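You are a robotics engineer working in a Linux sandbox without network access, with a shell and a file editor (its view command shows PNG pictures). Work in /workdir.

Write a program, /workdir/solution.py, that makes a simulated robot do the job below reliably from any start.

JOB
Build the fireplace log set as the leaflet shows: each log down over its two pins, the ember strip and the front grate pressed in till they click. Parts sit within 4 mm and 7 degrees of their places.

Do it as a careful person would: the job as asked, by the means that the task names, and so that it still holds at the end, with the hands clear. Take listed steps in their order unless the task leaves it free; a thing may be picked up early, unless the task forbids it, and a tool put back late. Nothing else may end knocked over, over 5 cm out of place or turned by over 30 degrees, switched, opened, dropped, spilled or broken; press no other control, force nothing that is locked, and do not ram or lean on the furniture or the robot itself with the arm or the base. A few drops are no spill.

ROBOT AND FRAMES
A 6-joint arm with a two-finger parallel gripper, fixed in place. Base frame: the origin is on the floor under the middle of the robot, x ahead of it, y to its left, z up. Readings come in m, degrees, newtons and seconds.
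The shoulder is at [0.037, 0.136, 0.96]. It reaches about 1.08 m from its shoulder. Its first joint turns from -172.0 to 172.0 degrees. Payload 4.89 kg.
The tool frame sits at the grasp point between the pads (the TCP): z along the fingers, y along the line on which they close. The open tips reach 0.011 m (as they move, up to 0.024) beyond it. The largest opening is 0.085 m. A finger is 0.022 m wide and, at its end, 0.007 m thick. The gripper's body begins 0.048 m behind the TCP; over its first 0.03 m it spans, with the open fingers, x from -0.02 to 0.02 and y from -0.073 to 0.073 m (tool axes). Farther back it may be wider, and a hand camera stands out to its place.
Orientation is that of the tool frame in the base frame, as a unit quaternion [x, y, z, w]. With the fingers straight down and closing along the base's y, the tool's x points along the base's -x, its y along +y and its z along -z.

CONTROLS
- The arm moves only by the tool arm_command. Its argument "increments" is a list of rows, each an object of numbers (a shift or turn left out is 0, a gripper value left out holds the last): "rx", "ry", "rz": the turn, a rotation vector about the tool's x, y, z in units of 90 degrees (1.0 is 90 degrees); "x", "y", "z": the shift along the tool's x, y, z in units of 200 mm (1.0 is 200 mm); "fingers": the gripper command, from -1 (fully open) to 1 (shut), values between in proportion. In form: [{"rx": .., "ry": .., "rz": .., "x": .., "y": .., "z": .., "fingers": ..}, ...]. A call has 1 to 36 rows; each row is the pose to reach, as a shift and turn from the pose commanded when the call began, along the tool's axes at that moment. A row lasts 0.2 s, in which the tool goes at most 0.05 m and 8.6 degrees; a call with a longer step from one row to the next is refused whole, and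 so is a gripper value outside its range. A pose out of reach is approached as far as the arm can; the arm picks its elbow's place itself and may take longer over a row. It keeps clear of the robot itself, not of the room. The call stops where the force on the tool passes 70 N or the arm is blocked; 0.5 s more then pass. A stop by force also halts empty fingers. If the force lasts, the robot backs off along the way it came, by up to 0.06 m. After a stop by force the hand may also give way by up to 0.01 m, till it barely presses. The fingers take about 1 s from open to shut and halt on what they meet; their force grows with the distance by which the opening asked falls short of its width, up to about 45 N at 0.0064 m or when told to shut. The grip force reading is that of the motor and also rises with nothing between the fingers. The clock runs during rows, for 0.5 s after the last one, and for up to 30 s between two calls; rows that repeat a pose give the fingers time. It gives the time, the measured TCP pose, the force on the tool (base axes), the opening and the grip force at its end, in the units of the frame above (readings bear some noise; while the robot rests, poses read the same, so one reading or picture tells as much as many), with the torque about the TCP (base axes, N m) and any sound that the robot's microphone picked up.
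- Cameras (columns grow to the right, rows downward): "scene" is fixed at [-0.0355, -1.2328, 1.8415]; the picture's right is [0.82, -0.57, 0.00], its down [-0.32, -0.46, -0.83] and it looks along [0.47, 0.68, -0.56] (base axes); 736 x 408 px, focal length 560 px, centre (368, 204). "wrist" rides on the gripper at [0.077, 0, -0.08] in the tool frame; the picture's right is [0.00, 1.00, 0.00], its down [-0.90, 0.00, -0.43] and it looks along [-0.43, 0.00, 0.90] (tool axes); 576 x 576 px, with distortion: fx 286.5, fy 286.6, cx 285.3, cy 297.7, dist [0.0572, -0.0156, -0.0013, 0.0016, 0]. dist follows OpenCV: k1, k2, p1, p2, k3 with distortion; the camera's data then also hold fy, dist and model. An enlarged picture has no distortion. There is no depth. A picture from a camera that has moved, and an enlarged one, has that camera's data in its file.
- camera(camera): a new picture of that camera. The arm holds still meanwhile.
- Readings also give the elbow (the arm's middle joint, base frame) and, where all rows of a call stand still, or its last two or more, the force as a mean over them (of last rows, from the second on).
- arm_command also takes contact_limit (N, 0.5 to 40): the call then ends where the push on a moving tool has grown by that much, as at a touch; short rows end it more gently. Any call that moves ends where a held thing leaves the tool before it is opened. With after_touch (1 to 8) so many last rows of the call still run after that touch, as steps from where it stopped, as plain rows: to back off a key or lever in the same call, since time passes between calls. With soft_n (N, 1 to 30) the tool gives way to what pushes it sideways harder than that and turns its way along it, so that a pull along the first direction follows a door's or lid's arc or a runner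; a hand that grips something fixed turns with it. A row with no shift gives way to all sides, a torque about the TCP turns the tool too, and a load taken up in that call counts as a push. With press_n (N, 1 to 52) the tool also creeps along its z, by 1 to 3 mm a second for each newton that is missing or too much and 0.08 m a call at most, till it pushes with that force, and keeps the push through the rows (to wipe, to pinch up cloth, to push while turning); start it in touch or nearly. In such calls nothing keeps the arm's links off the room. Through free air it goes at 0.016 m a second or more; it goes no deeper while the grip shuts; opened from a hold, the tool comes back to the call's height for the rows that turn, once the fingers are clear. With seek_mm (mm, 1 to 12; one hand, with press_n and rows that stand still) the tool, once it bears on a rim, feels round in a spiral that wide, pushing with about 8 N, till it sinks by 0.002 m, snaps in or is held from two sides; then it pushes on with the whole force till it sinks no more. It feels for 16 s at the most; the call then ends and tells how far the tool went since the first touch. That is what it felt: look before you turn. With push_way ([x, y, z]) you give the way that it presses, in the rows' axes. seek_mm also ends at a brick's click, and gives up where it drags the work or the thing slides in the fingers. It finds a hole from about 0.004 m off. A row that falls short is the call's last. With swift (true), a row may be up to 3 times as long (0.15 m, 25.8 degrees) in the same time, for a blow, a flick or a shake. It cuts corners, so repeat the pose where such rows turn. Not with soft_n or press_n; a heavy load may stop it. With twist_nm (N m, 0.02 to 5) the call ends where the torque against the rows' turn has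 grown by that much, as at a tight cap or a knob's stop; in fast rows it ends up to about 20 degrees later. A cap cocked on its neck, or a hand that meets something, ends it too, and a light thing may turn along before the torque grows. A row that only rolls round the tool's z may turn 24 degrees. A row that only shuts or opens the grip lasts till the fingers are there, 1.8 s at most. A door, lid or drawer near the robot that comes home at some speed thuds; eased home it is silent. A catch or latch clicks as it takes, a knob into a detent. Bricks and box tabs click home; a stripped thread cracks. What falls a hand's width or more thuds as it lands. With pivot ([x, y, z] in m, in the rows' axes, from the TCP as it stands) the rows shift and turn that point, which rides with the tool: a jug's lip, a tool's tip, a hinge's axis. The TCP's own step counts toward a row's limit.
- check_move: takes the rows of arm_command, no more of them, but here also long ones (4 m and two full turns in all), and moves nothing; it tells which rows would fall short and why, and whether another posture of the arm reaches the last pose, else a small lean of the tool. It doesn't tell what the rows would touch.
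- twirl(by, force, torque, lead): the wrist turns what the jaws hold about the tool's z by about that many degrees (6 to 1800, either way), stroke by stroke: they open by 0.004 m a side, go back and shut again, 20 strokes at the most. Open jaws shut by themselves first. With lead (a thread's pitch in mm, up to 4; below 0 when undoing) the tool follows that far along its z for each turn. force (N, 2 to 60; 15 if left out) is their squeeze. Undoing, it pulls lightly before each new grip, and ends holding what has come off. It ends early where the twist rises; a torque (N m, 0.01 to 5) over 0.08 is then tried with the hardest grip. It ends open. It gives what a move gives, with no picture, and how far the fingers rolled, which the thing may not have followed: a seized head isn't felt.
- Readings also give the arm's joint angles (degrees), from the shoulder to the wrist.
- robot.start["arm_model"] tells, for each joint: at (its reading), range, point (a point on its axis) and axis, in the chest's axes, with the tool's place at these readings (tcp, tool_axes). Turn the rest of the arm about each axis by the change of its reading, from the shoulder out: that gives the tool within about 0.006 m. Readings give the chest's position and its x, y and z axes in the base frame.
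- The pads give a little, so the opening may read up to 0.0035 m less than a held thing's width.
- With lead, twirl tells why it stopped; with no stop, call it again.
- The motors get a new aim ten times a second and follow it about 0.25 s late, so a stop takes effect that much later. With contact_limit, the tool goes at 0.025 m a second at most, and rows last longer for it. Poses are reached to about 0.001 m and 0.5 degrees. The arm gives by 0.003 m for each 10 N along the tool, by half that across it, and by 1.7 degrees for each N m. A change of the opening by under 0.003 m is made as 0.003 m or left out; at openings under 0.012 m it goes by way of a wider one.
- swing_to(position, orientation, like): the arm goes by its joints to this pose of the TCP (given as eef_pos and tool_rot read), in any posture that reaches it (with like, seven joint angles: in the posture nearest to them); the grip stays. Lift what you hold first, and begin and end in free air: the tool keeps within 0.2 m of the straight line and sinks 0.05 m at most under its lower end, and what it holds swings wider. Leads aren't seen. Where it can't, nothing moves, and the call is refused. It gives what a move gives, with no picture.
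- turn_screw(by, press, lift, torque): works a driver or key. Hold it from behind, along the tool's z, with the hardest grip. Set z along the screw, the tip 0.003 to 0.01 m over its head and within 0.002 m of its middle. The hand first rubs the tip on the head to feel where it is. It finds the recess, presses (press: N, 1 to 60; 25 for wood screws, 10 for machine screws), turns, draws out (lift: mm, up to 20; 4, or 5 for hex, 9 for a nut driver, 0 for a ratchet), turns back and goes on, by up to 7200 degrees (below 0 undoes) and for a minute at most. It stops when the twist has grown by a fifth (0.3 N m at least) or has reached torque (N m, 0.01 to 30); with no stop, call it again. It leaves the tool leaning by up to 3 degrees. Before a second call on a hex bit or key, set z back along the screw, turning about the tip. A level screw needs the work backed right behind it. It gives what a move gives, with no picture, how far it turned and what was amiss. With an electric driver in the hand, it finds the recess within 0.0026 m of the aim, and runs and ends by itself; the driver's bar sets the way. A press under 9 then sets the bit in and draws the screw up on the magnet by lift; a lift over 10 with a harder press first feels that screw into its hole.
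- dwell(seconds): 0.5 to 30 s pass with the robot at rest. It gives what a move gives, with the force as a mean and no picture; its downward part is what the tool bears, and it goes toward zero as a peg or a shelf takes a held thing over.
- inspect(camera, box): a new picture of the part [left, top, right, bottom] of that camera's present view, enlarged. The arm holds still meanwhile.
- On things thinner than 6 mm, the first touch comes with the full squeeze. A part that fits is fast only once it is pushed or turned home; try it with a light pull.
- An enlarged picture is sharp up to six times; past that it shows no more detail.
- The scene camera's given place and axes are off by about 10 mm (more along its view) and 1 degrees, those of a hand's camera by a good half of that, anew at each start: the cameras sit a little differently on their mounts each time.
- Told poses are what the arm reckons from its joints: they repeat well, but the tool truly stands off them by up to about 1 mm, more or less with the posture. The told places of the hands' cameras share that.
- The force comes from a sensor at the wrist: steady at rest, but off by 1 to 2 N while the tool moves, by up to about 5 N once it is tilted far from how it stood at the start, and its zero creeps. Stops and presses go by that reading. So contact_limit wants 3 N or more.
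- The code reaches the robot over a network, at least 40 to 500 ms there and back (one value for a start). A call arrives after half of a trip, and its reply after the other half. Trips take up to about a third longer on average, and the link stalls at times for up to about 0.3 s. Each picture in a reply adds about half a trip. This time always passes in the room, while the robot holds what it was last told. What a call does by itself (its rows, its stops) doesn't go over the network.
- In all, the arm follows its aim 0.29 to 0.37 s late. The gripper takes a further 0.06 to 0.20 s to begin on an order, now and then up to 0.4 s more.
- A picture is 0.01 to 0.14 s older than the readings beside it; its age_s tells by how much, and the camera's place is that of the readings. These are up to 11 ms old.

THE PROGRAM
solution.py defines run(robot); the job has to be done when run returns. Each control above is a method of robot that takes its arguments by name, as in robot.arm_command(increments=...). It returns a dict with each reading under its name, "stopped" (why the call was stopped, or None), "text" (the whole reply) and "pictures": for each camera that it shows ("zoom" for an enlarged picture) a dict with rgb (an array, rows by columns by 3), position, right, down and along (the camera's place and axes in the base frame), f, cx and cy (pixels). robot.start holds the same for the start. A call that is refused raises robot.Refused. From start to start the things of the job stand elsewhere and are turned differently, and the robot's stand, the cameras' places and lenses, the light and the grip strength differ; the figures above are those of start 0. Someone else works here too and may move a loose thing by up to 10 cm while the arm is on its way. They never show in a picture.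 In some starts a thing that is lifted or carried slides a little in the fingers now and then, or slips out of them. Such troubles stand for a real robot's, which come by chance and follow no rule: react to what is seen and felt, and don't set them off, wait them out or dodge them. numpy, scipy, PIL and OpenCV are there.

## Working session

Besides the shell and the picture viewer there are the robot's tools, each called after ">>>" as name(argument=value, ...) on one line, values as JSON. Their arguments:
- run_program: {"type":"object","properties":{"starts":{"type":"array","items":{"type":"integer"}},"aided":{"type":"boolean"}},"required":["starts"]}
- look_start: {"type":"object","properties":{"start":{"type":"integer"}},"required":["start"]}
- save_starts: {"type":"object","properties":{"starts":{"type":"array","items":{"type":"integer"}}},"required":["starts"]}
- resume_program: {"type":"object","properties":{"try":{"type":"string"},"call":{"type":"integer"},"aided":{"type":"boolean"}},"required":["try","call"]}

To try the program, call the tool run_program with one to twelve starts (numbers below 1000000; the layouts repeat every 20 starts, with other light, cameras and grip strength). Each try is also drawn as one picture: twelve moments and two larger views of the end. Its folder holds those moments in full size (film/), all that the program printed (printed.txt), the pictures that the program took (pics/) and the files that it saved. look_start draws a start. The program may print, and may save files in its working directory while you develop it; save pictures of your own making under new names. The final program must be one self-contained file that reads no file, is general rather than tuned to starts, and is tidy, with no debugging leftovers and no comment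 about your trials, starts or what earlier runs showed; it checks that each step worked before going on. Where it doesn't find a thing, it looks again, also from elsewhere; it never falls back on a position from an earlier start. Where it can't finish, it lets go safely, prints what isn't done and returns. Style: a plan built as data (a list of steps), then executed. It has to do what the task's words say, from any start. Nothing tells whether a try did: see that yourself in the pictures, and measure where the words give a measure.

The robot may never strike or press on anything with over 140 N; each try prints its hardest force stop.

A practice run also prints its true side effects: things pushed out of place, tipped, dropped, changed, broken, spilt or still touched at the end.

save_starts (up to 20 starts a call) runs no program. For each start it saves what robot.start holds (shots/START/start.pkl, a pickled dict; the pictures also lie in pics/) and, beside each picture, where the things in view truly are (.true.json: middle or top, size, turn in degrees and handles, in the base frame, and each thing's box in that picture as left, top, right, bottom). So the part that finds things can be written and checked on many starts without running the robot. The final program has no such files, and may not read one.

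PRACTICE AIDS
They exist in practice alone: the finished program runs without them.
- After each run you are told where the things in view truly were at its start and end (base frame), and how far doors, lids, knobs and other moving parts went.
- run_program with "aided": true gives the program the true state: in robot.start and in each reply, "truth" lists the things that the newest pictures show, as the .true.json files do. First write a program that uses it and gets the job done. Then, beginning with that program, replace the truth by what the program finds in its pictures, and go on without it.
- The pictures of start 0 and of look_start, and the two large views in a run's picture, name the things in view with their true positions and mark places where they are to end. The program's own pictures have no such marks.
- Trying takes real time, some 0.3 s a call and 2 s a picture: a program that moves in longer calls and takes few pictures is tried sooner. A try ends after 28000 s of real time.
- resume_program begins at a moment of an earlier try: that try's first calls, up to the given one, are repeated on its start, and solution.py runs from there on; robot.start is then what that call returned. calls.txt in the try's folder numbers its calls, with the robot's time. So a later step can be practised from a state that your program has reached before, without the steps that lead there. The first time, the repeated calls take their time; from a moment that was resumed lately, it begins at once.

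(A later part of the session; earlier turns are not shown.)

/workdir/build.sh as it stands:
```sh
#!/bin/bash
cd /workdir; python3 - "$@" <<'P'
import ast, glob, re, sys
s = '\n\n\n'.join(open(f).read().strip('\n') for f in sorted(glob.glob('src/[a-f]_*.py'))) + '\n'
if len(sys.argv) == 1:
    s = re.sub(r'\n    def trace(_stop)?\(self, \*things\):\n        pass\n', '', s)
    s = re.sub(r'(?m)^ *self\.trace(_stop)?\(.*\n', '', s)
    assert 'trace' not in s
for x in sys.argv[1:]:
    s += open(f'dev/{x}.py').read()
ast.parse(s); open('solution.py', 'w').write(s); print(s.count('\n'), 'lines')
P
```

```bash
cd /workdir; cat src/f_job.py
```

```text
# ---------------------------------------------------------------- the job

PLAN = [
    Step("ember strip", STRIP, place=(0, 10, -9, 0), entry=9, drop=2, clicks=True,
         thick=20, tips=10.5, offset=-15, presses=((0, 16, 0), (-20, 16, 0), (20, 16, 0))),
    Step("back log", BACK_LOG, place=(10, 48, 0, 0), entry=60, drop=16,
         thick=48, tips=13, presses=((0, 20, 0),)),
    Step("left front log", FRONT_LOG, place=(-75, -24, 0, 0), entry=60, drop=16,
         thick=44.5, tips=13, presses=((0, 20, 0),)),
    Step("right front log", FRONT_LOG, place=(75, -24, 0, 0), entry=60, drop=16,
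         thick=44.5, tips=13, presses=((0, 20, 0),)),
    Step("birch log", BIRCH_LOG, place=(-82.5, 12, 40, 52.63), entry=20, drop=8,
         thick=32.5, tips=5, presses=((0, 14, 0),)),
    Step("charred log", CHARRED_LOG, place=(57.5, 12, 40, 64.08), entry=20, drop=8,
         thick=31, tips=5, presses=((0, 13.5, 0),)),
    Step("front grate", GRATE, place=(0, -63, -9, 0), entry=9, drop=2, clicks=True, snug=True, aside=45,
         thick=6, tips=20, offset=-POST_PITCH, presses=((-POST_PITCH / 2, 32.75, 90), (POST_PITCH / 2, 32.75, 90)),
         landings=((0, 3, 0), (0, 9, 0), (2, 8, -19), (-3, 9, 90), (-9, 10, 129))),
]

TABLE_HEIGHT = 0.77
PARK = shift(0.55, 0, 1.1) @ DOWN
# Where the hand stands to look for the bed (base frame), and the yaws and slants from which it is then measured.
OVERVIEWS = [(0.72, -0.1), (0.66, 0.25), (0.62, -0.45), (0.5, -0.1)]
BED_VIEWS = [(0, 8, 0), (0, 38, 0), (85, 8, -15), (135, 8, -10), (-85, 8, 15), (-85, 35, 10)]
# The places over the board from which loose parts are looked for, at first and then again.
SURVEYS = [((-0.2, -0.06), (0.2, -0.06)), ((-0.36, -0.14), (0, -0.14), (0.36, -0.14))]
# The shifts (mm) and turns with which a part is offered again when it doesn't go in.
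OFFERS = [(0, 0, 0), (0, 0, 0), (0, 1.5, 0), (0, -1.5, 0), (1.5, 0, 0), (-1.5, 0, 0), (0, 0, 1), (0, 0, -1)]
# How a snug part's front right corner is led into the slot, along its front wall: x, y, z (mm), roll and pitch.
CORNER_PATH = [(-4, 4, 14, 10, 3), (-4, 4, 6.5, 10, 3), (-4, -3, 6, 10, 3),
               (-4, -3, 4, 10, 3), (-4, -1, 4, 0, 3), (-4, 0, 4, 0, 3)]
TRIES = 20


def misplacement(pose, seat):
    """The shift (mm) and the turn (degrees) of a part from its seat, either way round."""
    error = inverse(seat) @ pose
    error = error @ FLIPS[int(error[0, 0] < 0)]
    return error[:3, 3] / MM, np.linalg.norm(rotation_vector(error))


class Job:
    """What is known about the bed and the parts, and the actions that the steps are made of."""

    def __init__(self, robot):
        self.arm, self.troubles = Arm(robot), (Setback, robot.Refused)
        self.bed = self.board = None
        self.done, self.loose, self.offered = [], [], False
        self.step = self.before = self.hold = self.imprint = self.origin = self.laid = None

    @property
    def parts(self):
        return [(step.shape, step.seat(self.bed)) for step in self.done]

    @property
    def built(self):
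        return [(BED, self.bed), *self.parts]

    @property
    def room(self):
        return Room(self.board, self.built + self.loose)

    @property
    def held(self):
        return self.arm.pose @ inverse(self.hold)

    @property
    def clicked(self):
        return self.step.clicks and self.arm.heard_click

    # ---- getting about and looking

    def travel(self, goal):
        """Rises till the hand and what it holds are above everything, crosses over, and sinks to the goal."""
        start, points = self.arm.aim, hand_corners(self.arm.opening)
        if self.arm.holding:
            points = np.r_[points, apply(inverse(self.hold), self.step.shape.corners)]
        hang = max(-(points @ between(start, goal, share)[2, :3]).min() for share in np.linspace(0, 1, 9))
        height = (TABLE_HEIGHT if self.board is None else self.board[2, 3]) + CLEAR_HEIGHT + hang
        first, last = (shift(z=max(height - pose[2, 3], 0)) @ pose for pose in (start, goal))
        way = [between(first, last, share) for share in np.linspace(0, 1, 7)]
        for pose in (first, last) if all(reachable(pose, 0.005) for pose in way) else map(within_reach, way):
            if np.abs(pose - self.arm.aim).max() > 1e-6:
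                self.arm.move(pose)
        if distance(self.arm.aim, goal) > 1 * MM:
            self.arm.move(goal, pace=0.025)

    def picture(self, points):
        picture = self.arm.picture(points)
        picture.balance(apply(self.board, BARE_WOOD))
        return picture

    def view(self, eye, points, yaw):
        """A picture of these points from about that place."""
        self.travel(viewpoint(eye, points, self.board, yaw))
        return self.picture(points)

    def close_views(self, shape, pose, slants=(0, -28, 28, -50, 50), count=3):
        pictures = []
        for tool in close_viewpoints(shape, pose, self.board, slants, count):
            self.travel(tool)
            pictures.append(self.picture(apply(pose, shape.corners)))
        return pictures

    def bed_guesses(self):
        """Rough poses of the bed as seen from one place after another, and last the one measured before."""
        for x, y in OVERVIEWS:
            self.travel(shift(x, y, TABLE_HEIGHT + 0.38) @ DOWN)
            spot = shift(x + 0.08, y, TABLE_HEIGHT) @ turn(z=-90)
            picture = self.arm.picture(apply(spot, CELLS.reshape(-1, 3)))
            picture.balance(apply(spot, BARE_WOOD), leeway=0.28)
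            guess = find_bed(picture, spot, self.done)
            if guess is not None:
                yield guess
        if self.bed is not None:
            yield self.bed

    def measure_bed(self):
        """Finds the bed and measures it from several sides; the first time, the camera's mount too."""
        first, mount_error = self.bed is None, self.arm.mount.error
        for guess in self.bed_guesses():
            if first:
                self.board = guess @ shift(z=-BED_HEIGHT)
            pictures = [self.view(guess[:3, 3] + apply(turn(z=yaw) @ turn(y=-out) @ turn(x=side), (0, 0, 0.32)),
                                  apply(guess, BED.corners), yaw) for yaw, out, side in BED_VIEWS]
            spans = ((24, 18, 14, 10) if first else ()) + (7, 4, 2.5, 1.5, 1.2)
            bed, support = fit(BED, guess, pictures, [(step.shape, step.seat(guess)) for step in self.done],
                               (30, 30, 30, 0.2, 0.2, 5), spans, calibrate=first)
            self.trace('found', BED, bed, support, pictures)
            if support > (0.5 if first else 0.35):
                self.bed = bed
                if first:
                    self.board = level(bed) @ shift(z=-BED_HEIGHT)
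                return
            self.arm.mount.error = mount_error
        raise Setback("the bed isn't in sight")

    def bed_stands(self, pictures, others, along, across):
        """Whether the pictures show the bed where it was measured, to within so many mm along and across it."""
        pose, support = fit(BED, self.bed, pictures, self.parts + others, (10, 10, 0.05, 0.01, 0.01, 2))
        self.trace('bed', BED, pose, support, [])
        x, y, _ = np.abs(apply(inverse(self.bed) @ pose, BED.corners) - BED.corners).max(axis=0) / MM
        return support > 0.25 and x < along and y < across

    def survey(self, stations):
        """Finds the parts that are still loose; the step's own may have been dropped since the last time."""
        area = np.array(list(itertools.product((-0.27, 0.27), (-0.2, 0.17), [0])))
        pictures = [self.view(apply(self.board, (x, y, 0.42)), apply(self.board @ shift(x), area), 0)
                    for x, y in stations]
        if not self.bed_stands(pictures, [], along=4.5, across=2):
            self.measure_bed()
        shape, shapes, strays = self.step.shape, [step.shape for step in PLAN if step not in self.done], []
        if stations in self.before:
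            earlier, place = self.before[stations]
            changes = [now.changes(then, shape, place) for now, then in zip(pictures, earlier)]
            pose = find_stray(shape, changes, self.board)
            strays = [] if pose is None else [(shape, pose)]
        self.loose = strays + find_parts(shapes[len(strays):], pictures, self.built + strays, self.board)
        return pictures

    def inverted(self, pose, pictures, others):
        """Whether the step's log lies the other way up than fitted; on its side, it lies about as it was set down."""
        if self.laid is not None and abs(roll(pose)) > 20 and distance(pose, self.laid) < 0.05:
            return pose[:3, 2] @ self.laid[:3, 2] < 0
        return not on_pin(self.step.shape, pose, self.bed) and upside_down(self.step.shape, pose, pictures, others)

    def examine(self, guess, earlier):
        """The pose of the step's part from close by, or None if it isn't there; neighbours are measured again too."""
        shape, seat = self.step.shape, self.step.seat(self.bed)
        pictures = self.close_views(shape, guess)
        self.loose = without(self.loose, guess)
        others = self.built + self.loose
        landings = [seat @ shift(0, y * MM, z * MM) @ turn(x=angle) for y, z, angle in self.step.landings
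                    if self.offered and distance(guess, seat) < 0.09]
        if landings:
            pictures = [picture.apart(shape, others) for picture in pictures]
        score, pose = lying_pose(shape, guess, pictures, others, self.board[2, 3])
        if score < 1.5 or distance(pose, guess) > 6 * MM:
            _, rough = coinciding(shape, guess, pictures, others, self.board)
            free_score, free_pose = lying_pose(shape, rough, pictures, others)
            score, pose = (free_score, free_pose) if free_score > score + 0.08 else (score, pose)
        score, pose = best([(score, pose), *(landed_pose(shape, start, pictures, others) for start in landings)])
        if len(shape.holes) and self.inverted(pose, pictures, others):
            pose = pose @ turn(x=180)
        self.trace('examine', shape, pose, score, pictures)
        if score < 1.05:
            return None
        for index, (kind, place) in enumerate(self.loose):
            if cdist(spine(shape, pose), spine(kind, place)).min() < 0.09:
                around_it = self.built + without(self.loose, place) + [(shape, pose)]
                self.loose[index] = kind, lying_pose(kind, place, pictures + earlier, around_it, self.board[2, 3])[1]
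        return pose

    def locate(self):
        """The pose of the step's part, wherever it lies."""
        self.arm.grip(FULL_OPENING)
        for stations in SURVEYS:
            pictures = self.survey(stations)
            guesses = [pose for kind, pose in self.loose if kind is self.step.shape]
            if self.offered and self.step.landings and not guesses:
                guesses = [self.step.seat(self.bed)]
            for guess in guesses:
                pose = self.examine(guess, pictures)
                if pose is not None:
                    self.before.setdefault(stations, (pictures, pose))
                    return pose
        raise Setback("it isn't in sight")

    def look_at_held(self):
        """Measures how the part sits in the fingers, as it may have slid or turned there."""
        picture = self.picture(np.r_[apply(self.held, self.step.shape.corners), apply(self.bed, BED.corners)])
        score, in_tool = self.imprint.find(picture)
        self.trace('held', self.step.shape, self.arm.pose @ in_tool, score, [picture])
        if score < 0.4 and hole_contrast(self.step.shape, self.arm.pose @ in_tool, [picture], []) < 0.5:
            raise Setback("it has shifted in the fingers")
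        self.hold = inverse(in_tool)
        return picture

    def placement(self):
        """How the step's part sits at its seat: its shift and turn from there, or None if it doesn't show there."""
        shape, seat = self.step.shape, self.step.seat(self.bed)
        self.arm.grip(FULL_OPENING)
        pictures = self.close_views(shape, seat, (-25, 25, -45, 45), 2)
        if not self.bed_stands(pictures, [(shape, seat)], along=2, across=2):
            self.measure_bed()
        seat = self.step.seat(self.bed)
        score, pose = seated_pose(shape, seat, pictures, self.parts)
        self.trace('seated', shape, pose, score, pictures)
        return misplacement(pose, seat) if score > 0.5 else None

    # ---- acting

    def feel(self, goal, touch=6):
        """Goes to the goal, slowly at the end, and stops at a touch; gives the way that was left."""
        way = distance(self.arm.aim, goal)
        if way < 0.012 or self.arm.move(between(goal, self.arm.aim, 0.008 / way), pace=4 * MM, contact_limit=touch):
            self.arm.move(goal, pace=1.5 * MM, contact_limit=touch)
        return distance(self.arm.pose, goal)

    def withdraw(self, opening):
        self.arm.grip(opening)
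        self.arm.move(self.arm.pose @ shift(z=-0.045), pace=0.008)

    def shove(self, pose):
        """Pushes a part that lies too tight to be gripped out into the open."""
        way = shoving(self.step, pose, self.room)
        if way is None:
            raise Setback("there is no way to grip it")
        first, last, opening, drags = way
        self.trace('shove', self.step.shape, shift(*(last - first)[:3, 3]) @ pose, 0, [])
        self.arm.grip(opening)
        self.travel(first @ shift(z=-0.05))
        if drags:
            self.feel(first @ shift(z=3 * MM), touch=4)
            self.arm.move(shift(*(last - first)[:3, 3]) @ self.arm.aim, pace=2 * MM, press_n=5)
        elif self.feel(first) < 4 * MM:
            self.arm.move(last, pace=3 * MM, contact_limit=12, soft_n=2)
            self.arm.move(between(self.arm.aim, first, 4 * MM / max(distance(self.arm.aim, first), 4 * MM)))

    def pick(self, pose):
        """Grips the part and lifts it; False if it had to be pushed free first."""
        shape, arm, others = self.step.shape, self.arm, self.built + self.loose
        choice = picking(self.step, pose, self.bed, self.room, Room(self.board, self.built))
        if choice is None:
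            self.shove(pose)
            self.travel(arm.aim)
            return False
        pose, hold, width, opening = choice
        tool = pose @ hold
        self.travel(tool @ shift(z=-np.clip((self.board[2, 3] + 0.085 - tool[2, 3]) / -tool[2, 2], 0.04, 0.07)))
        picture = self.picture(apply(pose, shape.corners))
        seen, support = fit(shape, pose, [picture], others, (1, 2, 0.1, 0.05, 0.05, 0.5), (6, 4, 2.5))
        self.trace('last', shape, seen, overlap(shape, seen, [picture], others) + support, [picture])
        leeway = (6 if self.offered else 3) * MM
        if overlap(shape, seen, [picture], others) + support < 0.8 or distance(seen, pose) > leeway:
            raise Setback("it was moved")
        arm.grip(opening)
        self.require(self.feel(tool) < 4 * MM, opening, "the fingers met something")
        arm.grip(0)
        self.require(abs(arm.opening - width) < 5 * MM, opening, "the fingers didn't close on it")
        picture = self.picture(apply(pose, shape.corners))
        self.trace('grasp', shape, pose, 0, [picture])
        if not self.offered:
            self.require(not shifted_along(shape, pose, picture, others), opening, "it was moved along its length")
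        arm.holding, self.hold, self.origin, self.laid = arm.opening, inverse(pose) @ arm.pose, pose, None
        self.imprint, self.offered = Imprint(shape, pose, picture), False
        lifted = arm.move(shift(z=0.03) @ arm.aim, pace=5 * MM, contact_limit=25)
        self.require(lifted, opening, "it is caught on something")
        self.look_at_held()
        return True

    def require(self, condition, opening, trouble):
        if not condition:
            self.withdraw(opening)
            raise Setback(trouble)

    def free_spot(self):
        return laying(self.step, self.held, self.hold, self.arm.holding, self.room)

    def set_down(self):
        """Sets the held part down on the board where it can be gripped better, or else where it came from."""
        spot = self.free_spot()
        spot = self.origin if spot is None else spot
        self.trace('lay', self.step.shape, spot, 0, [])
        self.travel(shift(z=0.03) @ spot @ self.hold)
        self.feel(shift(z=-0.012) @ spot @ self.hold, touch=4)
        self.laid = spot
        self.withdraw(self.arm.holding + RELEASE)

    def lower(self, goal):
        """Lowers the held part toward the goal for as long as it sinks; gives the height that is left."""
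        left = self.arm.pose[2, 3] - goal[2, 3]
        while not self.arm.move(shift(z=-left) @ self.arm.aim, pace=1.5 * MM, contact_limit=12, soft_n=2):
            left, before = self.arm.pose[2, 3] - goal[2, 3], left
            self.trace_stop(left)
            if before - left < 0.8 * MM or left < 2.5 * MM or self.clicked:
                break
        return self.arm.pose[2, 3] - goal[2, 3]

    def hover(self, rise, offer):
        """Holds the part that far over its entry, shifted and turned by the offer.

        Gives the hand's pose for letting go and the part's drop from there, or None if the hand won't fit in.
        """
        way = seating(self.step, self.bed, self.hold, self.arm.holding, Room(self.board, self.built))
        if way is None:
            return None
        _, seat, drop = way
        x, y, yaw = offer
        goal = (shift(*self.bed[:3, :3] @ (x * MM, y * MM, (self.step.entry + rise) * MM))
                @ seat @ turn(z=yaw) @ self.hold)
        (self.travel if distance(self.arm.aim, goal) > 0.07 else self.arm.move)(goal)
        return shift(z=drop) @ seat @ self.hold, drop

    def corner_in(self, goal):
        """Leads one corner of the held part into its slot, feels for the slot's end, and levels the part there."""
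        shape = self.step.shape
        corner = self.step.seat(self.bed) @ shift(shape.length / 2, -shape.width / 2, -shape.height / 2)

        def hand(x, y, z, tilt, slope):
            return corner @ shift(x * MM, y * MM, z * MM) @ turn(x=tilt, y=slope) @ inverse(corner) @ goal

        for place in CORNER_PATH:
            self.arm.move(hand(*place), pace=2 * MM)
        along, _, depth, _, slope = CORNER_PATH[-1]
        beyond, flush = (hand(x, 0, depth, 0, slope) for x in (-along, 0))
        for _ in range(4):
            free = self.arm.move(beyond, pace=0.6 * MM, contact_limit=4)
            along, before = (self.arm.pose - flush)[:3, 3] @ corner[:3, 0] / MM, along
            if free or along - before < 0.5:
                break
        self.arm.move(hand(along, 0, depth, 0, 0), pace=1 * MM)

    def insert(self):
        """Puts the held part on its pins or into its slot and lets go; False if it needs another grip."""
        step = self.step
        for offer in OFFERS[:3] if step.snug else OFFERS:
            if seating(step, self.bed, self.hold, self.arm.holding, Room(self.board, self.built)) is None:
                return False
            self.offered = True
            self.hover(20, (0, -step.aside, 0))
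            picture = self.look_at_held()
            if not self.bed_stands([picture], [(step.shape, self.held)], along=8, across=5):
                raise Setback("the bed was moved")
            way = (not step.aside or self.hover(20, offer)) and self.hover(5, offer)
            if not way:
                return False
            goal, drop = way
            start = self.arm.pose
            if step.snug:
                self.corner_in(shift(z=-drop) @ goal)
            left = self.lower(shift(z=-1.5 * MM) @ goal) - 1.5 * MM
            self.trace_stop(left)
            if self.clicked or left < (4 * MM if step.clicks else step.drop * MM - drop):
                self.withdraw(self.arm.holding + RELEASE)
                return True
            self.arm.move(shift(z=start[2, 3] + 0.015 - self.arm.pose[2, 3]) @ self.arm.pose, pace=5 * MM)
        return False

    def press(self, highest, limit):
        """Presses on the part with the shut fingers, harder and harder up to limit, till it clicks or is down.

        A part whose top is met higher than highest above its place isn't lined up, and is left alone.
        """
        arm, seat, room = self.arm, self.step.seat(self.bed), Room(self.board, self.built)
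        tools = [pinch(seat @ shift(x * MM, 0, z * MM) @ turn(z=yaw), 0) for x, z, yaw in self.step.presses]
        arm.grip(0)
        for tool in (tool for tool in tools if room.passes(tool, 0, 1 * MM)):
            self.travel(tool @ shift(z=-highest - 0.02))
            idle = arm.force
            self.feel(tool @ shift(z=3 * MM))
            lined_up = -2.5 * MM < arm.pose[2, 3] - tool[2, 3] < highest
            for _ in range(18 * lined_up):
                if self.clicked or (arm.force - idle)[2] > limit or arm.pose[2, 3] < tool[2, 3] - 7 * MM:
                    break
                arm.push(2 * MM)
                self.trace_stop(tool[2, 3] - arm.pose[2, 3])
            arm.move(arm.pose @ shift(z=-0.06), pace=0.008)
            if self.clicked or not lined_up:
                return

    def sits(self):
        """Whether the part is in its place; it is pressed home first if it has to click or still stands high."""
        if self.step.clicks:
            if not self.clicked:
                self.press(highest=6.5 * MM, limit=58)
            return self.clicked
        placement = self.placement()
        if placement is not None and placement[0][2] > 2:
            self.press(highest=0.02, limit=12)
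            placement = self.placement()
        return placement is not None and np.abs(placement[0]).max() < 3 and placement[1] < 5

    def let_go(self, goal=None):
        """Frees the hand, setting down what it holds, and raises it or takes it to the goal."""
        for _ in range(3):
            try:
                if self.arm.holding:
                    self.set_down()
                self.travel(self.arm.pose if goal is None else goal)
                return
            except self.troubles as trouble:
                print(f"letting go: {trouble}")

    def attempt(self):
        """One go at the step's part, from wherever it is; whether it is then in its place.

        A part that was lost after it was offered to the bed may have pushed the bed or fallen into place.
        One that was perched on something is first set down on the board, where it is measured better.
        """
        if self.bed is None or self.offered:
            self.measure_bed()
        if self.offered and not self.step.clicks and self.sits():
            return True
        pose = self.locate()
        offset, angle = misplacement(pose, self.step.seat(self.bed))
        if np.abs(offset[:2]).max() < 6 and offset[2] < 20 and angle < 8 and self.sits():
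            return True
        if not self.pick(pose):
            return False
        perched = abs(self.step.shape.lowest(pose) - self.board[2, 3]) > 5 * MM
        if (perched and self.free_spot() is not None) or not self.insert():
            self.set_down()
            return False
        if not self.sits():
            raise Setback("it doesn't sit in its place")
        return True

    def build(self, step):
        """Carries out one step, starting over after each setback; whether its part is in place."""
        self.step, self.before, self.offered, self.arm.heard_click = step, {}, False, False
        for _ in range(TRIES):
            try:
                if self.clicked or self.attempt():
                    self.done.append(step)
                    return True
            except self.troubles as trouble:
                print(f"{step.name}: {trouble}")
                self.let_go()
        return False

    def trace(self, *things):
        pass

    def trace_stop(self, *things):
        pass


def run(robot):
    job = Job(robot)
    for step in PLAN:
        if not job.build(step):
            break
    job.let_go(PARK)
    missing = [step.name for step in PLAN if step not in job.done]
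    print("Not done: " + ", ".join(missing) if missing else "The log set is built.")
```

```bash
cd /workdir; cat src/d_arm.py; sed -n 1,80p runs/043_start403/calls.txt | cut -c1-200; ls runs/043_start403/pics | head -40; ls runs/043_start403/film
```

```text
# ---------------------------------------------------------------- the arm

SHOULDER = np.array([0.06, 0.0, 0.96])
ARM_LENGTH = 0.817
RELEASE = 5 * MM


class Setback(Exception):
    """Something didn't go as planned, so the step has to look again and start over."""


def split(tool):
    """The tool's yaw, and its lean from straight down as a rotation vector."""
    _, _, z, w = Rotation.from_matrix((tool @ DOWN)[:3, :3]).as_quat()
    yaw = wrap(np.degrees(2 * np.arctan2(z, w)))
    return yaw, rotation_vector(turn(z=-yaw) @ tool @ DOWN)


def between(start, goal, share):
    """A pose on the way between two; the yaw never passes 180 degrees, where the wrist would wind up."""
    yaw, lean, place = (a + share * (b - a) for a, b in zip((*split(start), start[:3, 3]), (*split(goal), goal[:3, 3])))
    return shift(*place) @ turn(z=yaw) @ turn(*lean) @ DOWN


def wrist_joints(tool):
    """The angle of the first joint, and the places of the wrist and of the forearm's end."""
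    wrist = apply(tool, (0, 0, -0.242))
    x, y, _ = wrist - SHOULDER
    swing = np.arctan2(y, x) - np.arcsin(min(0.133 / np.hypot(x, y), 1))
    side = np.array([-np.sin(swing), np.cos(swing), 0])
    return np.degrees(swing), wrist, wrist - 0.1 * unit(np.cross(tool[:3, 2], side)) - 0.133 * side


def reachable(tool, spare=0.01):
    swing, _, forearm = wrist_joints(tool)
    yaw, lean = split(tool)
    return (0.25 < np.linalg.norm(forearm - SHOULDER) < ARM_LENGTH - spare
            and abs(yaw) < 170 and abs(swing - yaw) < 152 and np.linalg.norm(lean) < 60)


def within_reach(tool):
    """The pose, drawn in toward the robot if it is too far out."""
    outward = wrist_joints(tool)[2] - SHOULDER
    return shift(*-max(np.linalg.norm(outward) - ARM_LENGTH + 0.01, 0) * 1.2 * unit(outward[:2])) @ tool


def row_for(change):
    """The row of arm_command that shifts and turns the tool by this change."""
    values = *change[:3, 3] / 0.2, *rotation_vector(change) / 90
    return dict(zip(("x", "y", "z", "rx", "ry", "rz"), map(float, values)))


class Arm:
    """Moves, grips and takes pictures. aim is the pose last told, and holding the width of what it holds."""

    def __init__(self, robot):
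        self.robot, self.reply = robot, robot.start
        self.lens = robot.start["pictures"]["wrist"]
        self.mount = Mount()
        self.aim = self.pose
        self.holding = 0
        self.heard_click = False

    @property
    def pose(self):
        pose = shift(*self.reply["eef_pos"])
        pose[:3, :3] = Rotation.from_quat(self.reply["tool_rot"]).as_matrix()
        return pose

    @property
    def opening(self):
        return self.reply["grip_width"]

    @property
    def force(self):
        return np.array(self.reply["contact_force"])

    def send(self, rows, goal, **options):
        self.reply = self.robot.arm_command(increments=rows, **options)
        self.heard_click |= any(line.startswith("heard") and ("snap" in line or "click" in line)
                                for line in self.reply["text"].splitlines())
        arrived = (not self.reply["stopped"] and distance(goal, self.pose) < 2.5 * MM
                   and np.linalg.norm(rotation_vector(inverse(goal) @ self.pose)) < 1.5)
        self.aim = between(goal, self.pose, 0.25) if arrived else self.pose
        if "left the tool" in (self.reply["stopped"] or "") or (self.holding and self.opening < 2.5 * MM):
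            self.grip(max(self.holding, self.opening) + RELEASE)
            raise Setback("it slipped out of the fingers")

    def move(self, goal, pace=0.04, **options):
        """Goes straight to the goal, pace at a time; False if a contact_limit ended the way early."""
        start = self.aim
        turning = np.hypot(split(goal)[0] - split(start)[0], np.linalg.norm(split(goal)[1] - split(start)[1]))
        count = int(max(distance(start, goal) / pace, turning / 7)) + 1
        poses = [between(start, goal, min(k / count, 1)) for k in range(1, count + 3)]
        for part in np.array_split(poses, int(max(len(poses) / 36.01, turning / 160)) + 1):
            self.send([row_for(inverse(self.aim) @ pose) for pose in part], part[-1], **options)
            if self.reply["stopped"] and "contact_limit" not in options:
                raise Setback(f"the arm was stopped: {self.reply['stopped']}")
            if self.reply["stopped"]:
                return False
            if "out of reach" in self.reply["text"] and distance(part[-1], self.pose) > 0.012:
                raise Setback("the arm doesn't reach there")
        return True

    def push(self, depth):
        """Aims that much further along the fingers, whatever is in the way."""
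        self.send([{"z": depth / 0.2 * share} for share in (0.5, 1, 1)], self.aim @ shift(z=depth))

    def grip(self, opening):
        self.holding = 0
        self.send([{"fingers": float(np.clip(1 - 2 * opening / FULL_OPENING, -1, 1))}] * 2, self.aim)

    def picture(self, points):
        """An enlarged picture of that part of the hand camera's view which holds these points."""
        size = self.lens["rgb"].shape[0]
        seen = apply(inverse(self.pose @ CAMERA_PLACE @ CAMERA_AXES @ self.mount.error), points)
        pixels = seen[:, :2] / np.maximum(seen[:, 2:], 0.02) * self.lens["f"] + (self.lens["cx"], self.lens["cy"])
        low, high = np.clip([pixels.min(axis=0) - 30, pixels.max(axis=0) + 30], 0, size)
        side = int(np.clip(max(high - low), size / 4, size))
        left, top = (int(value) for value in np.clip((low + high - side) / 2, 0, size - side))
        reply = self.robot.inspect(camera="wrist", box=[left, top, left + side, top + side])
        return Picture(reply["pictures"]["zoom"], self.pose[:3, 3], self.opening, self.mount)
1 3.5 s arm_command
2 3.6 s inspect
3 7.7 s arm_command
4 7.8 s inspect
5 10.0 s arm_command
6 10.1 s inspect
7 13.8 s arm_command
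8 13.9 s inspect
9 16.7 s arm_command
10 16.7 s inspect
11 20.9 s arm_command
12 25.1 s arm_command
13 25.1 s inspect
14 27.3 s arm_command
15 27.4 s inspect
16 29.2 s arm_command
17 33.2 s arm_command
18 33.2 s inspect
19 36.5 s arm_command
20 36.6 s inspect
21 43.8 s arm_command
22 43.8 s inspect
23 45.4 s arm_command
24 45.5 s inspect
25 47.7 s arm_command
26 47.7 s inspect
27 51.9 s arm_command
28 53.4 s arm_command
29 53.5 s inspect
30 55.3 s arm_command
31 58.6 s arm_command
32 61.0 s arm_command
33 62.7 s arm_command
34 62.8 s inspect
35 65.7 s arm_command
36 65.7 s inspect
37 68.0 s arm_command
38 69.9 s arm_command
39 71.6 s arm_command
40 71.7 s inspect
41 73.6 s arm_command
42 77.0 s arm_command
43 78.3 s arm_command
44 80.6 s arm_command
45 82.2 s arm_command
46 83.5 s arm_command
47 84.8 s arm_command
48 86.3 s arm_command
49 88.7 s arm_command
50 90.7 s arm_command
51 92.0 s arm_command
52 93.3 s arm_command
53 94.7 s arm_command
54 96.0 s arm_command
55 97.3 s arm_command
56 100.0 s arm_command
57 102.4 s arm_command
58 106.1 s arm_command
59 106.2 s inspect
60 109.3 s arm_command
61 109.4 s inspect
62 118.3 s arm_command
63 118.4 s inspect
64 120.2 s arm_command
65 120.3 s inspect
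66 122.0 s arm_command
67 122.1 s inspect
68 127.3 s arm_command
69 129.8 s arm_command
70 129.8 s inspect
71 131.4 s arm_command
72 134.8 s arm_command
73 137.1 s arm_command
74 138.8 s arm_command
75 138.9 s inspect
76 141.7 s arm_command
77 141.8 s inspect
78 144.4 s arm_command
79 148.1 s arm_command
80 148.2 s inspect
344_zoom.json
344_zoom.png
345_wrist.json
345_wrist.png
347_zoom.json
347_zoom.png
349_zoom.json
349_zoom.png
351_zoom.json
351_zoom.png
353_zoom.json
353_zoom.png
355_zoom.json
355_zoom.png
358_zoom.json
358_zoom.png
361_zoom.json
361_zoom.png
364_zoom.json
364_zoom.png
366_zoom.json
366_zoom.png
368_zoom.json
368_zoom.png
370_zoom.json
370_zoom.png
372_zoom.json
372_zoom.png
374_zoom.json
374_zoom.png
376_zoom.json
376_zoom.png
378_zoom.json
378_zoom.png
392_zoom.json
392_zoom.png
394_zoom.json
394_zoom.png
396_zoom.json
396_zoom.png
00_0s.png
01_44s.png
02_72s.png
03_106s.png
04_165s.png
05_213s.png
06_296s.png
07_372s.png
08_522s.png
09_724s.png
10_804s.png
11_937s.png
```

View /workdir/runs/043_start403/film.png

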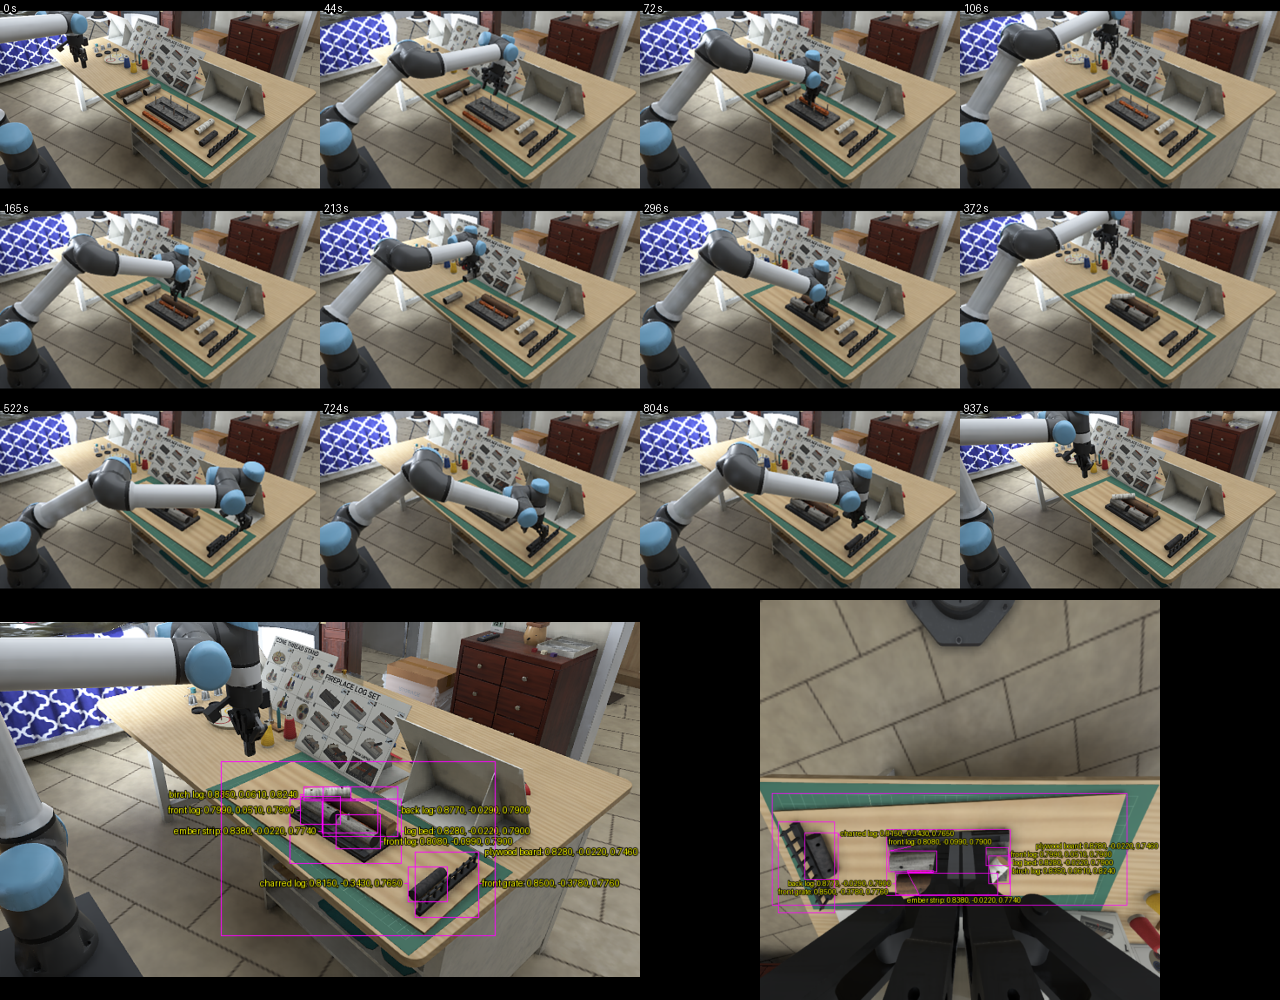

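```bash
cd /workdir; cp src_ctx7/*.py src/; ./build.sh; md5sum solution.py dev/clean_042.py; grep -n "def without" -A6 src/*.py; cat dev/sub.py; cat dev/overlay.py | head -120; cat dev/t25.py
```

```text
1626 lines
af398e59a89c0472d8a34909ef55fa3a  solution.py
af398e59a89c0472d8a34909ef55fa3a  dev/clean_042.py
src/c_search.py:211:def without(bodies, pose):
src/c_search.py-212-    return [body for body in bodies if body[1] is not pose]
src/c_search.py-213-
src/c_search.py-214-
src/c_search.py-215-def landed_pose(shape, start, pictures, others):
src/c_search.py-216-    """Fits a part near a pose in which it is likely to have landed, and scores it with a bonus for that."""
src/c_search.py-217-    pose, support = fit(shape, start, pictures, others, (10, 5, 5, 0.05, 3, 3), (4, 2.5, 1.5))
def sub(f,a,b,n=1):
    s=open(f).read(); assert s.count(a)==n,(f,a,s.count(a)); open(f,'w').write(s.replace(a,b))
def swap(f,start,end,new):
    s=open(f).read(); i=s.index(start); j=len(s) if end is None else s.index(end,i); open(f,'w').write(s[:i]+new+s[j:])
a,b,c,d,e,f=('/workdir/src/'+x for x in('a_geometry.py','b_vision.py','c_search.py','d_arm.py','e_plan.py','f_job.py'))


# ======== development overlay
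import pickle, time
np.set_printoptions(precision=1, suppress=True, linewidth=200)
NAMES = {BED: 'log bed', BACK_LOG: 'back log', FRONT_LOG: 'front log', BIRCH_LOG: 'birch log', CHARRED_LOG: 'charred log', STRIP: 'ember strip', GRATE: 'front grate'}
LOG = []
def dlog(*a):
    LOG.append(' '.join(str(x) for x in a)); open('dev.txt', 'a').write(LOG[-1] + '\n')
_init = Picture.__init__
def _keep(self, data, position, opening, mount):
    _init(self, data, position, opening, mount); self.raw = dict(data, eef=np.array(position), grip=opening, truth=_keep.truth)
_keep.truth = None
Picture.__init__ = _keep
class Spy:
    def __init__(s, r): s.r = r; s.start = r.start; s.Refused = r.Refused; s.n = 0
    def arm_command(s, **k):
        s.n += 1; r = s.r.arm_command(**k)
        extra = [x for x in r['text'].split('\n') if not x.startswith(('clock','eef_pos','tool_rot','contact_force','torque','grip_','joint','elbow','chest','mean force','stops so far')) and 'changed by as much' not in x]
        if extra: dlog('   call', s.n, r['clock'], extra)
        return r
    def inspect(s, **k):
        s.n += 1; r = s.r.inspect(**k); _keep.truth = r.get('truth'); return r
def describe(job, pose):
    e = inverse(pose if job.bed is None else job.bed) @ pose
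    return f"{e[:3, 3] / MM} h{heading(e):.1f} p{pitch(e):.1f} r{roll(e):.1f}"
def trace(job, tag, shape, pose, score, pictures):
    n = job.arm.robot.n; more = ''
    if tag == 'held':
        e = inverse(job.held) @ pose; more = f'slid {e[:3, 3] / MM} {rotation_vector(e)} w{job.arm.opening / MM:.1f}'
    truth = pictures and pictures[-1].raw['truth']
    ts = [t for t in truth or [] if t['name'] == NAMES[shape]]
    if ts:
        t = min(ts, key=lambda t: np.linalg.norm(np.array(t['centre']) - pose[:3, 3]))
        bulk = np.concatenate([s.corners for s in shape.bulk]); c = apply(pose, (bulk.min(0) + bulk.max(0)) / 2)
        more += f" | err {(c - t['centre']) / MM} {wrap(heading(pose) - t['yaw'], 180):.1f} tilt {t['tilt']}"
    dlog(n, f"{job.arm.reply['clock']:.0f}s", tag, NAMES[shape], f'{score:.2f}', describe(job, pose), more)
    if pictures:
        pickle.dump(dict(tag=tag, name=NAMES[shape], pose=pose, expected=job.held if tag == 'held' else None, bed=pose if job.bed is None else job.bed, error=job.arm.mount.error, wood=job.arm.mount.wood,
                         built=[(NAMES[s], p) for s, p in (job.built if job.bed is not None else [])], loose=[(NAMES[s], p) for s, p in job.loose], pictures=[p.raw for p in pictures]), open(f'{n:03d}_{tag}.pkl', 'wb'))
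def trace_stop(job, left):
    a = job.arm
    dlog(a.robot.n, '  left', round(left / MM, 1), 'F', apply(turn(z=-heading(job.bed)), a.force), 'T', apply(turn(z=-heading(job.bed)), a.reply['torque']) * 100, describe(job, job.held) if a.holding else '')
Job.trace, Job.trace_stop = trace, trace_stop
_feel = Job.feel
def feel(job, goal, touch=6):
    left = _feel(job, goal, touch)
    if left > 1.5 * MM: dlog(job.arm.robot.n, '  feel', round(left / MM, 1), 'F', job.arm.force, 'tool', describe(job, job.arm.pose @ DOWN), 'w', round(job.arm.opening / MM, 1))
    return left
Job.feel = feel
_survey = Job.survey
def survey(job, stations):
    pictures = _survey(job, stations)
    dlog(job.arm.robot.n, 'survey', ' ; '.join(f"{NAMES[s][:7]} {(inverse(job.bed) @ p)[0, 3] / MM:.0f},{(inverse(job.bed) @ p)[1, 3] / MM:.0f} r{roll(p):.0f}" for s, p in job.loose))
    pickle.dump(dict(tag='survey', bed=job.bed, error=job.arm.mount.error, wood=job.arm.mount.wood, built=[(NAMES[s], p) for s, p in job.built], loose=[(NAMES[s], p) for s, p in job.loose], step=PLAN.index(job.step), board=job.board, pictures=[p.raw for p in pictures]), open(f'{job.arm.robot.n:03d}_survey.pkl', 'wb'))
    return pictures
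Job.survey = survey
_print = print
def print(*a): _print(*a); dlog('>>', *a)
_run = run
def run(robot):
    t0 = time.process_time(); _run(Spy(robot)); dlog('cpu', round(time.process_time() - t0))
from lib import *
bed=shift(.828,-.022,.77)@turn(z=-86); board=bed@shift(z=-.02)
built=[(BED,bed)]+[(s.shape,s.seat(bed)) for s in PLAN[:5]]
grate=GRATE.set_on(shift(.85,-.377,0)@turn(z=4),.75); room=Room(board,built+[(GRATE,grate)]); step=PLAN[5]
for r in (0,47,-47,90,133,-133):
    pose=CHARRED_LOG.set_on(shift(.816,-.356,0)@turn(z=4)@turn(x=r),.75)
    print(r,'gap %.1f'%(room.gap(step.shape,pose,.75)/MM),'pick',picking(step,pose,bed,room,Room(board,built)) is not None,'shove',shoving(step,pose,room) is not None)
```

```bash
cd /workdir; cat src/c_search.py
```

```text
# ---------------------------------------------------------------- finding parts

CELL = 2.5 * MM
CELLS = np.stack(np.meshgrid(np.arange(-0.6, 0.6, CELL), np.arange(-0.32, 0.32, CELL), [0.0]), axis=-1)[:, :, 0]


def best(results):
    """The one with the highest score among (score, ...) results."""
    return max(results, key=lambda result: result[0])


def likeness_map(shape, pictures, plane, others):
    """How much each cell of a level plane looks like this kind of part, where no known body is."""
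    total, count = np.full(CELLS.shape[:2], 0.003), np.full(CELLS.shape[:2], 0.01)
    for picture in pictures:
        pixels = picture.project(apply(plane, CELLS))
        seen = picture.within(pixels) & (sample(picture.covered(others).astype(np.float32), pixels) < 0.5)
        total += seen * sample(picture.likeness(shape), pixels)
        count += seen
    return (total / count).astype(np.float32)


def matches(shape, like, plane, allowed, count):
    """The best places for the part's footprint on a likeness map, as (score, level pose)."""
    reach = int((shape.length / 2 + shape.width / 2 + 12 * MM) / CELL)
    rows, columns = np.mgrid[-reach:reach + 1, -reach:reach + 1] * CELL
    angles, scores = np.arange(0, 180, 4), []
    for angle in np.radians(angles):
        outside = np.maximum(np.abs(columns * np.cos(angle) + rows * np.sin(angle)) - shape.length / 2,
                             np.abs(rows * np.cos(angle) - columns * np.sin(angle)) - shape.width / 2)
        core, border = outside < 0, (outside > 3 * MM) & (outside < 12 * MM)
        scores.append(cv2.filter2D(like, -1, core / core.sum() - 0.8 * border / border.sum()))
    merit, angle_of = np.where(allowed, np.max(scores, axis=0), -1), np.argmax(scores, axis=0)
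    found = []
    for _ in range(count):
        cell = np.unravel_index(np.argmax(merit), merit.shape)
        found.append((merit[cell], plane @ shift(*CELLS[cell]) @ turn(z=angles[angle_of[cell]])))
        offsets = np.abs(apply(inverse(found[-1][1]) @ plane, CELLS))
        merit[(offsets[..., 0] < 0.65 * shape.length) & (offsets[..., 1] < shape.width / 2 + 0.015)] = -1
    return found


def overlap(shape, pose, pictures, others):
    """From 0 to 1, how well the part at this pose coincides with a patch of its colour."""
    common = union = 1e-6
    for picture in pictures:
        like, hand = picture.likeness(shape), picture.covered([])
        inside = picture.mask(shape.solids, pose) & ~hand
        grow = round(6 * MM * picture.focal / distance(picture.pose, pose))
        beside = picture.mask(shape.solids, pose, grow) & ~picture.mask(shape.bulk, pose) & ~picture.covered(others)
        common += like[inside].sum()
        union += inside.sum() + like[beside].sum() + 1
    return common / union


def hole_tones(shape, pose, pictures, others, spots):
    """For each hole of a log that shows: 1 on its top or -1 on its underside, and the tones at spots (mm) around it."""
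    spots = np.insert(spots * MM, 2, 0, axis=-1)
    for picture, face, hole in itertools.product(pictures, (1, -1), shape.holes):
        points = apply(pose, spots + hole * (1, 1, face))
        flat = points.reshape(-1, 3)
        if face * unit(picture.eye - flat[0]) @ pose[:3, 2] > 0.3 and not picture.hidden(flat, others).any():
            yield face, colour_terms(sample(picture.colour, picture.project(points)))[0]


def hole_contrast(shape, pose, pictures, others):
    """How much darker than their surroundings the places of a log's holes are."""
    contrasts = [np.percentile(tone[6:], 25) - tone[:6].mean()
                 for _, tone in hole_tones(shape, pose, pictures, others, np.r_[ring(2, 6), ring(7, 12)])]
    return np.sum(contrasts) / (len(contrasts) + 0.5)


def upside_down(shape, pose, pictures, others):
    """Whether a log lies the other way up than this pose has it; the holes in its underside are countersunk."""
    middles = np.mgrid[-1.5:2:0.5, -1.5:2:0.5].reshape(2, -1).T
    spots = middles[:, None, None] + [ring(5.25, 24), ring(6.25, 24)]
    return sum(face * np.sign(np.abs(np.median(tone[:, 1] - tone[:, 0], axis=1)).max() - 0.1)
               for face, tone in hole_tones(shape, pose, pictures, others, spots)) > 0


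def rolled(pose, angle):
    return level(pose) @ turn(y=pitch(pose)) @ turn(x=angle)


def on_pin(shape, pose, bed):
    """Whether a pin of the bed stands in one of a log's holes."""
    holes = apply(inverse(bed) @ pose, shape.holes * (1, 1, 0)) / MM
    return any(np.hypot(x - u, y - v) < 6 and z - top < 0.35 * shape.height / MM
               for (x, y, z), (u, v, top) in itertools.product(holes, PINS))


def log_roll(shape, pose, pictures, others):
    """The roll at which a log's holes show; one on a pin is upright, and any other that shows none is on its side."""
    if any(kind is BED and on_pin(shape, pose, place) for kind, place in others):
        return 0
    angles = np.arange(-88, 92, 4)
    contrasts = [max(hole_contrast(shape, rolled(pose, angle) @ shift(x=along * MM), pictures, others)
                     for along in (-2, 0, 2)) for angle in angles]
    return angles[np.argmax(contrasts)] if max(contrasts) > 0.3 else 90


def lump_share(pose, pictures):
    """How much of the strip's colour stands out beyond the face that this pose has on top."""
    points = np.linspace((-0.1, 0, 0.0125), (0.1, 0, 0.0125), 60)
    shares = [0.0]
    for picture in pictures:
        eye = apply(inverse(pose), picture.eye)
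        clear = np.isinf(STRIP.solids[0].entry(eye, points - (0, 0, 1.3 * MM) - eye))
        clear &= ~picture.hidden(apply(pose, points), [])
        if clear.sum() > 20:
            shares.append(sample(picture.likeness(STRIP), picture.project(apply(pose, points[clear]))).mean())
    return max(shares)


def strip_roll(pose, pictures):
    """The roll at which the strip's lumps show; lumps that don't stand out to a side are on top."""
    base = wrap(roll(pose), 90)
    share, angle = max((lump_share(rolled(pose, base + way), pictures), base + way) for way in (-90, 90))
    return angle if share > 0.25 else base


def lying_pose(shape, guess, pictures, others, ground=None):
    """Fits a part near the guess, in each way that it can lie: flat on the ground, or else freely.

    Gives a score from 0 to 2 and the pose.
    """
    slack = (30, 30, 15, 5, 10, 10) if ground is None else (30, 30, 0.2, 0.05, 0.05, 10)
    results = []
    for angle in (*shape.rolls, roll(guess)) if ground is None else shape.rolls:
        start = rolled(guess if ground is None else level(guess), angle)
        pose, support = fit(shape, start if ground is None else shape.set_on(start, ground),
                            pictures, others, slack, (10, 7, 4, 2.5, 1.5))
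        if shape is STRIP and (angle == 0 or ground is None):
            pose = rolled(pose, strip_roll(pose, pictures))
        if len(shape.holes):
            start = rolled(pose, log_roll(shape, pose, pictures, others))
            pose, support = fit(shape, start if ground is None else shape.set_on(start, ground),
                                pictures, others, (30, 30, max(slack[2], 0.5), 5, slack[4], 10), (4, 2.5, 1.5))
        results.append((overlap(shape, pose, pictures, others) + support, pose))
    return best(results)


def find_bed(picture, spot, done):
    """The pose of the bed that bears the done steps' parts, searched for around a spot; None if it isn't seen."""
    results, shapes = [(0.0, None)], {BED, *(step.shape for step in done)}
    for rise in (-0.04, 0, 0.04):
        plane = spot @ shift(z=rise)
        like = np.max([likeness_map(shape, [picture], plane, []) for shape in shapes], axis=0)
        for (_, guess), flip in itertools.product(matches(BED, like, plane, True, 2), (0, 180)):
            pose = guess @ turn(z=flip)
            for spans in ((14, 10, 7), (4, 3)):
                parts = [(step.shape, step.seat(pose)) for step in done]
                pose, support = fit(BED, pose, [picture], parts, (30, 30, 30, 0.05, 0.05, 10), spans)
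            bodies = [(BED, pose), *parts]
            cover = np.mean([overlap(shape, at, [picture], without(bodies, at)) for shape, at in bodies])
            results.append((support + cover, pose))
    score, pose = best(results)
    return pose if score > 0.9 else None


def spine(shape, pose):
    return apply(pose, np.linspace((-shape.length / 2, 0, 0), (shape.length / 2, 0, 0), 25))


def find_parts(shapes, pictures, known, board):
    """One loose part for each of the shapes, as far as they show on the board: (shape, pose)."""
    allowed = (np.abs(CELLS[..., 0]) < 0.53) & (CELLS[..., 1] > -0.26) & (CELLS[..., 1] < 0.19)
    options, missing, guesses = [], list(shapes), []
    for shape in dict.fromkeys(shapes):
        plane = board @ shift(z=0.55 * shape.height)
        like = likeness_map(shape, pictures, plane, known)
        options += [(score, shape, pose) for score, pose in matches(shape, like, plane, allowed, 4)]
    for score, shape, guess in sorted(options, key=lambda option: -option[0]):
        taken = any((cdist(spine(shape, guess), spine(*other)).min(axis=1) < 0.015).mean() > 0.3 for other in guesses)
        if score > 0.35 and shape in missing and not taken:
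            missing.remove(shape)
            guesses.append((shape, guess))
    return [(shape, lying_pose(shape, guess, pictures, known + without(guesses, guess), board[2, 3])[1])
            for shape, guess in guesses]


def descend(cost, start, stride, precision):
    """The terms near start that cost least, with that cost."""
    start = np.array(start, float)
    options = dict(initial_simplex=np.r_[[start], start + stride * np.eye(len(start))], xatol=precision, fatol=1e-3)
    result = minimize(cost, start, method="Nelder-Mead", options=options)
    return result.fun, result.x


def coinciding(shape, guess, pictures, others, board):
    """The pose near the guess at which the part covers a patch of its colour best, and how well, from 0 to 1."""
    def misfit(pose):
        rise = shape.lowest(pose) - board[2, 3]
        return 0.5 * max(rise, 0) + 20 * max(-0.01 - rise, 0) - overlap(shape, pose, pictures, others)

    least, change = descend(lambda terms: misfit(nudged(guess, terms)), np.zeros(6), 12, 0.7)
    return -least, nudged(guess, change)


def find_stray(shape, pictures, board):
    """The rough pose of a part that may lie on anything, from pictures of what has changed; None if none shows."""
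    planes = [board @ shift(z=shape.height / 2 + rise) for rise in np.arange(0, 0.1, 0.02)]
    score, guess = best(matches(shape, likeness_map(shape, pictures, plane, []), plane, True, 1)[0] for plane in planes)
    if score < 0.15:
        return None
    score, pose = best(coinciding(shape, rolled(guess, angle), pictures, [], board)
                       for angle in (shape.rolls if shape is GRATE else [0]))
    return pose if score > 0.22 else None


def without(bodies, pose):
    return [body for body in bodies if body[1] is not pose]


def landed_pose(shape, start, pictures, others):
    """Fits a part near a pose in which it is likely to have landed, and scores it with a bonus for that."""
    pose, support = fit(shape, start, pictures, others, (10, 5, 5, 0.05, 3, 3), (4, 2.5, 1.5))
    return overlap(shape, pose, pictures, others) + support + 0.3, pose


def seated_pose(shape, seat, pictures, others):
    """Fits a part near its seat; gives the share of its outline that shows there, and its pose."""
    pose, support = fit(shape, seat, pictures, others, (5, 5, 5, 2, 3, 3), (5, 3, 2, 1.5))
    return support, pose


# ---------------------------------------------------------------- watching a part in the fingers

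GRAINS = (1.3 * MM, 0.6 * MM)
SLIDES = list(itertools.product(range(-36, 37, 3), range(-3, 13, 3), range(-21, 22, 3), [0]))


def shifted_along(shape, pose, picture, others):
    """Whether an upright part clearly lies elsewhere along its length, as its holes or else its ends show."""
    if abs(roll(pose)) > 20:
        return False
    measure, margin = (hole_contrast, 0.6) if len(shape.holes) else (overlap, 0.025)
    shifts = np.arange(-110, 111, 2)
    scores = np.array([measure(shape, pose @ shift(x * MM), [picture], others) for x in shifts])
    return scores.max() > scores[np.abs(shifts) <= 4].max() + margin


def texture(picture, grain):
    """The picture's pattern of light and dark at about this size, as seen on a held part."""
    tone, blur = np.log(picture.rgb.mean(axis=2) + 0.05), grain * picture.focal / 0.12
    return cv2.GaussianBlur(tone, (0, 0), blur) - cv2.GaussianBlur(tone, (0, 0), 3 * blur)


class Imprint:
    """The surface of a part as it looked when it was gripped, by which any later slide is measured."""

    def __init__(self, shape, pose, picture):
        shown = picture.mask(shape.solids, pose) & ~picture.mask(picture.hand, picture.tool, 8)
        pixels = np.argwhere(shown[::5, ::5])[:, ::-1] * 5
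        camera = inverse(pose) @ picture.pose
        rays = np.c_[(pixels - picture.centre) / picture.focal, np.ones(len(pixels))] @ camera[:3, :3].T
        depth = np.min([solid.entry(camera[:3, 3], rays) for solid in shape.solids], axis=0)
        hit = np.isfinite(depth)
        self.points = camera[:3, 3] + rays[hit] * depth[hit, None]
        self.patterns = [sample(texture(picture, grain), pixels[hit]) for grain in GRAINS]
        self.in_tool = inverse(picture.tool) @ pose

    def slid(self, slide):
        """The part's pose in the tool frame after it went along, down, swung and rolled."""
        along, down, swing, spin = slide
        return shift(along * MM, 0, down * MM) @ turn(y=swing) @ self.in_tool @ turn(x=spin)

    def find(self, picture):
        """How well the surface is recognised in this picture, from 0 to 1, and the part's pose in the tool frame."""
        textures = [texture(picture, grain) for grain in GRAINS]
        hand = picture.mask(picture.hand, picture.tool, 8).astype(np.float32)

        def mismatch(slide, fine=1):
            pixels = picture.project(apply(picture.tool @ self.slid(slide), self.points))
            seen = picture.within(pixels) & (sample(hand, pixels) < 0.5)
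            if seen.sum() < 50:
                return 0.0
            agreement = np.corrcoef(self.patterns[fine][seen], sample(textures[fine], pixels[seen]))[0, 1]
            return -agreement * seen.mean() ** 0.3

        still = -mismatch(np.zeros(4))
        starts = [(0, 0, 0, 0), *sorted(SLIDES, key=lambda slide: mismatch(slide, 0))[:6]]
        least, slide = min((descend(mismatch, start, 1.5, 0.05) for start in starts), key=lambda result: result[0])
        return (-least, self.slid(slide)) if -least > still + 0.08 else (still, self.in_tool)
```

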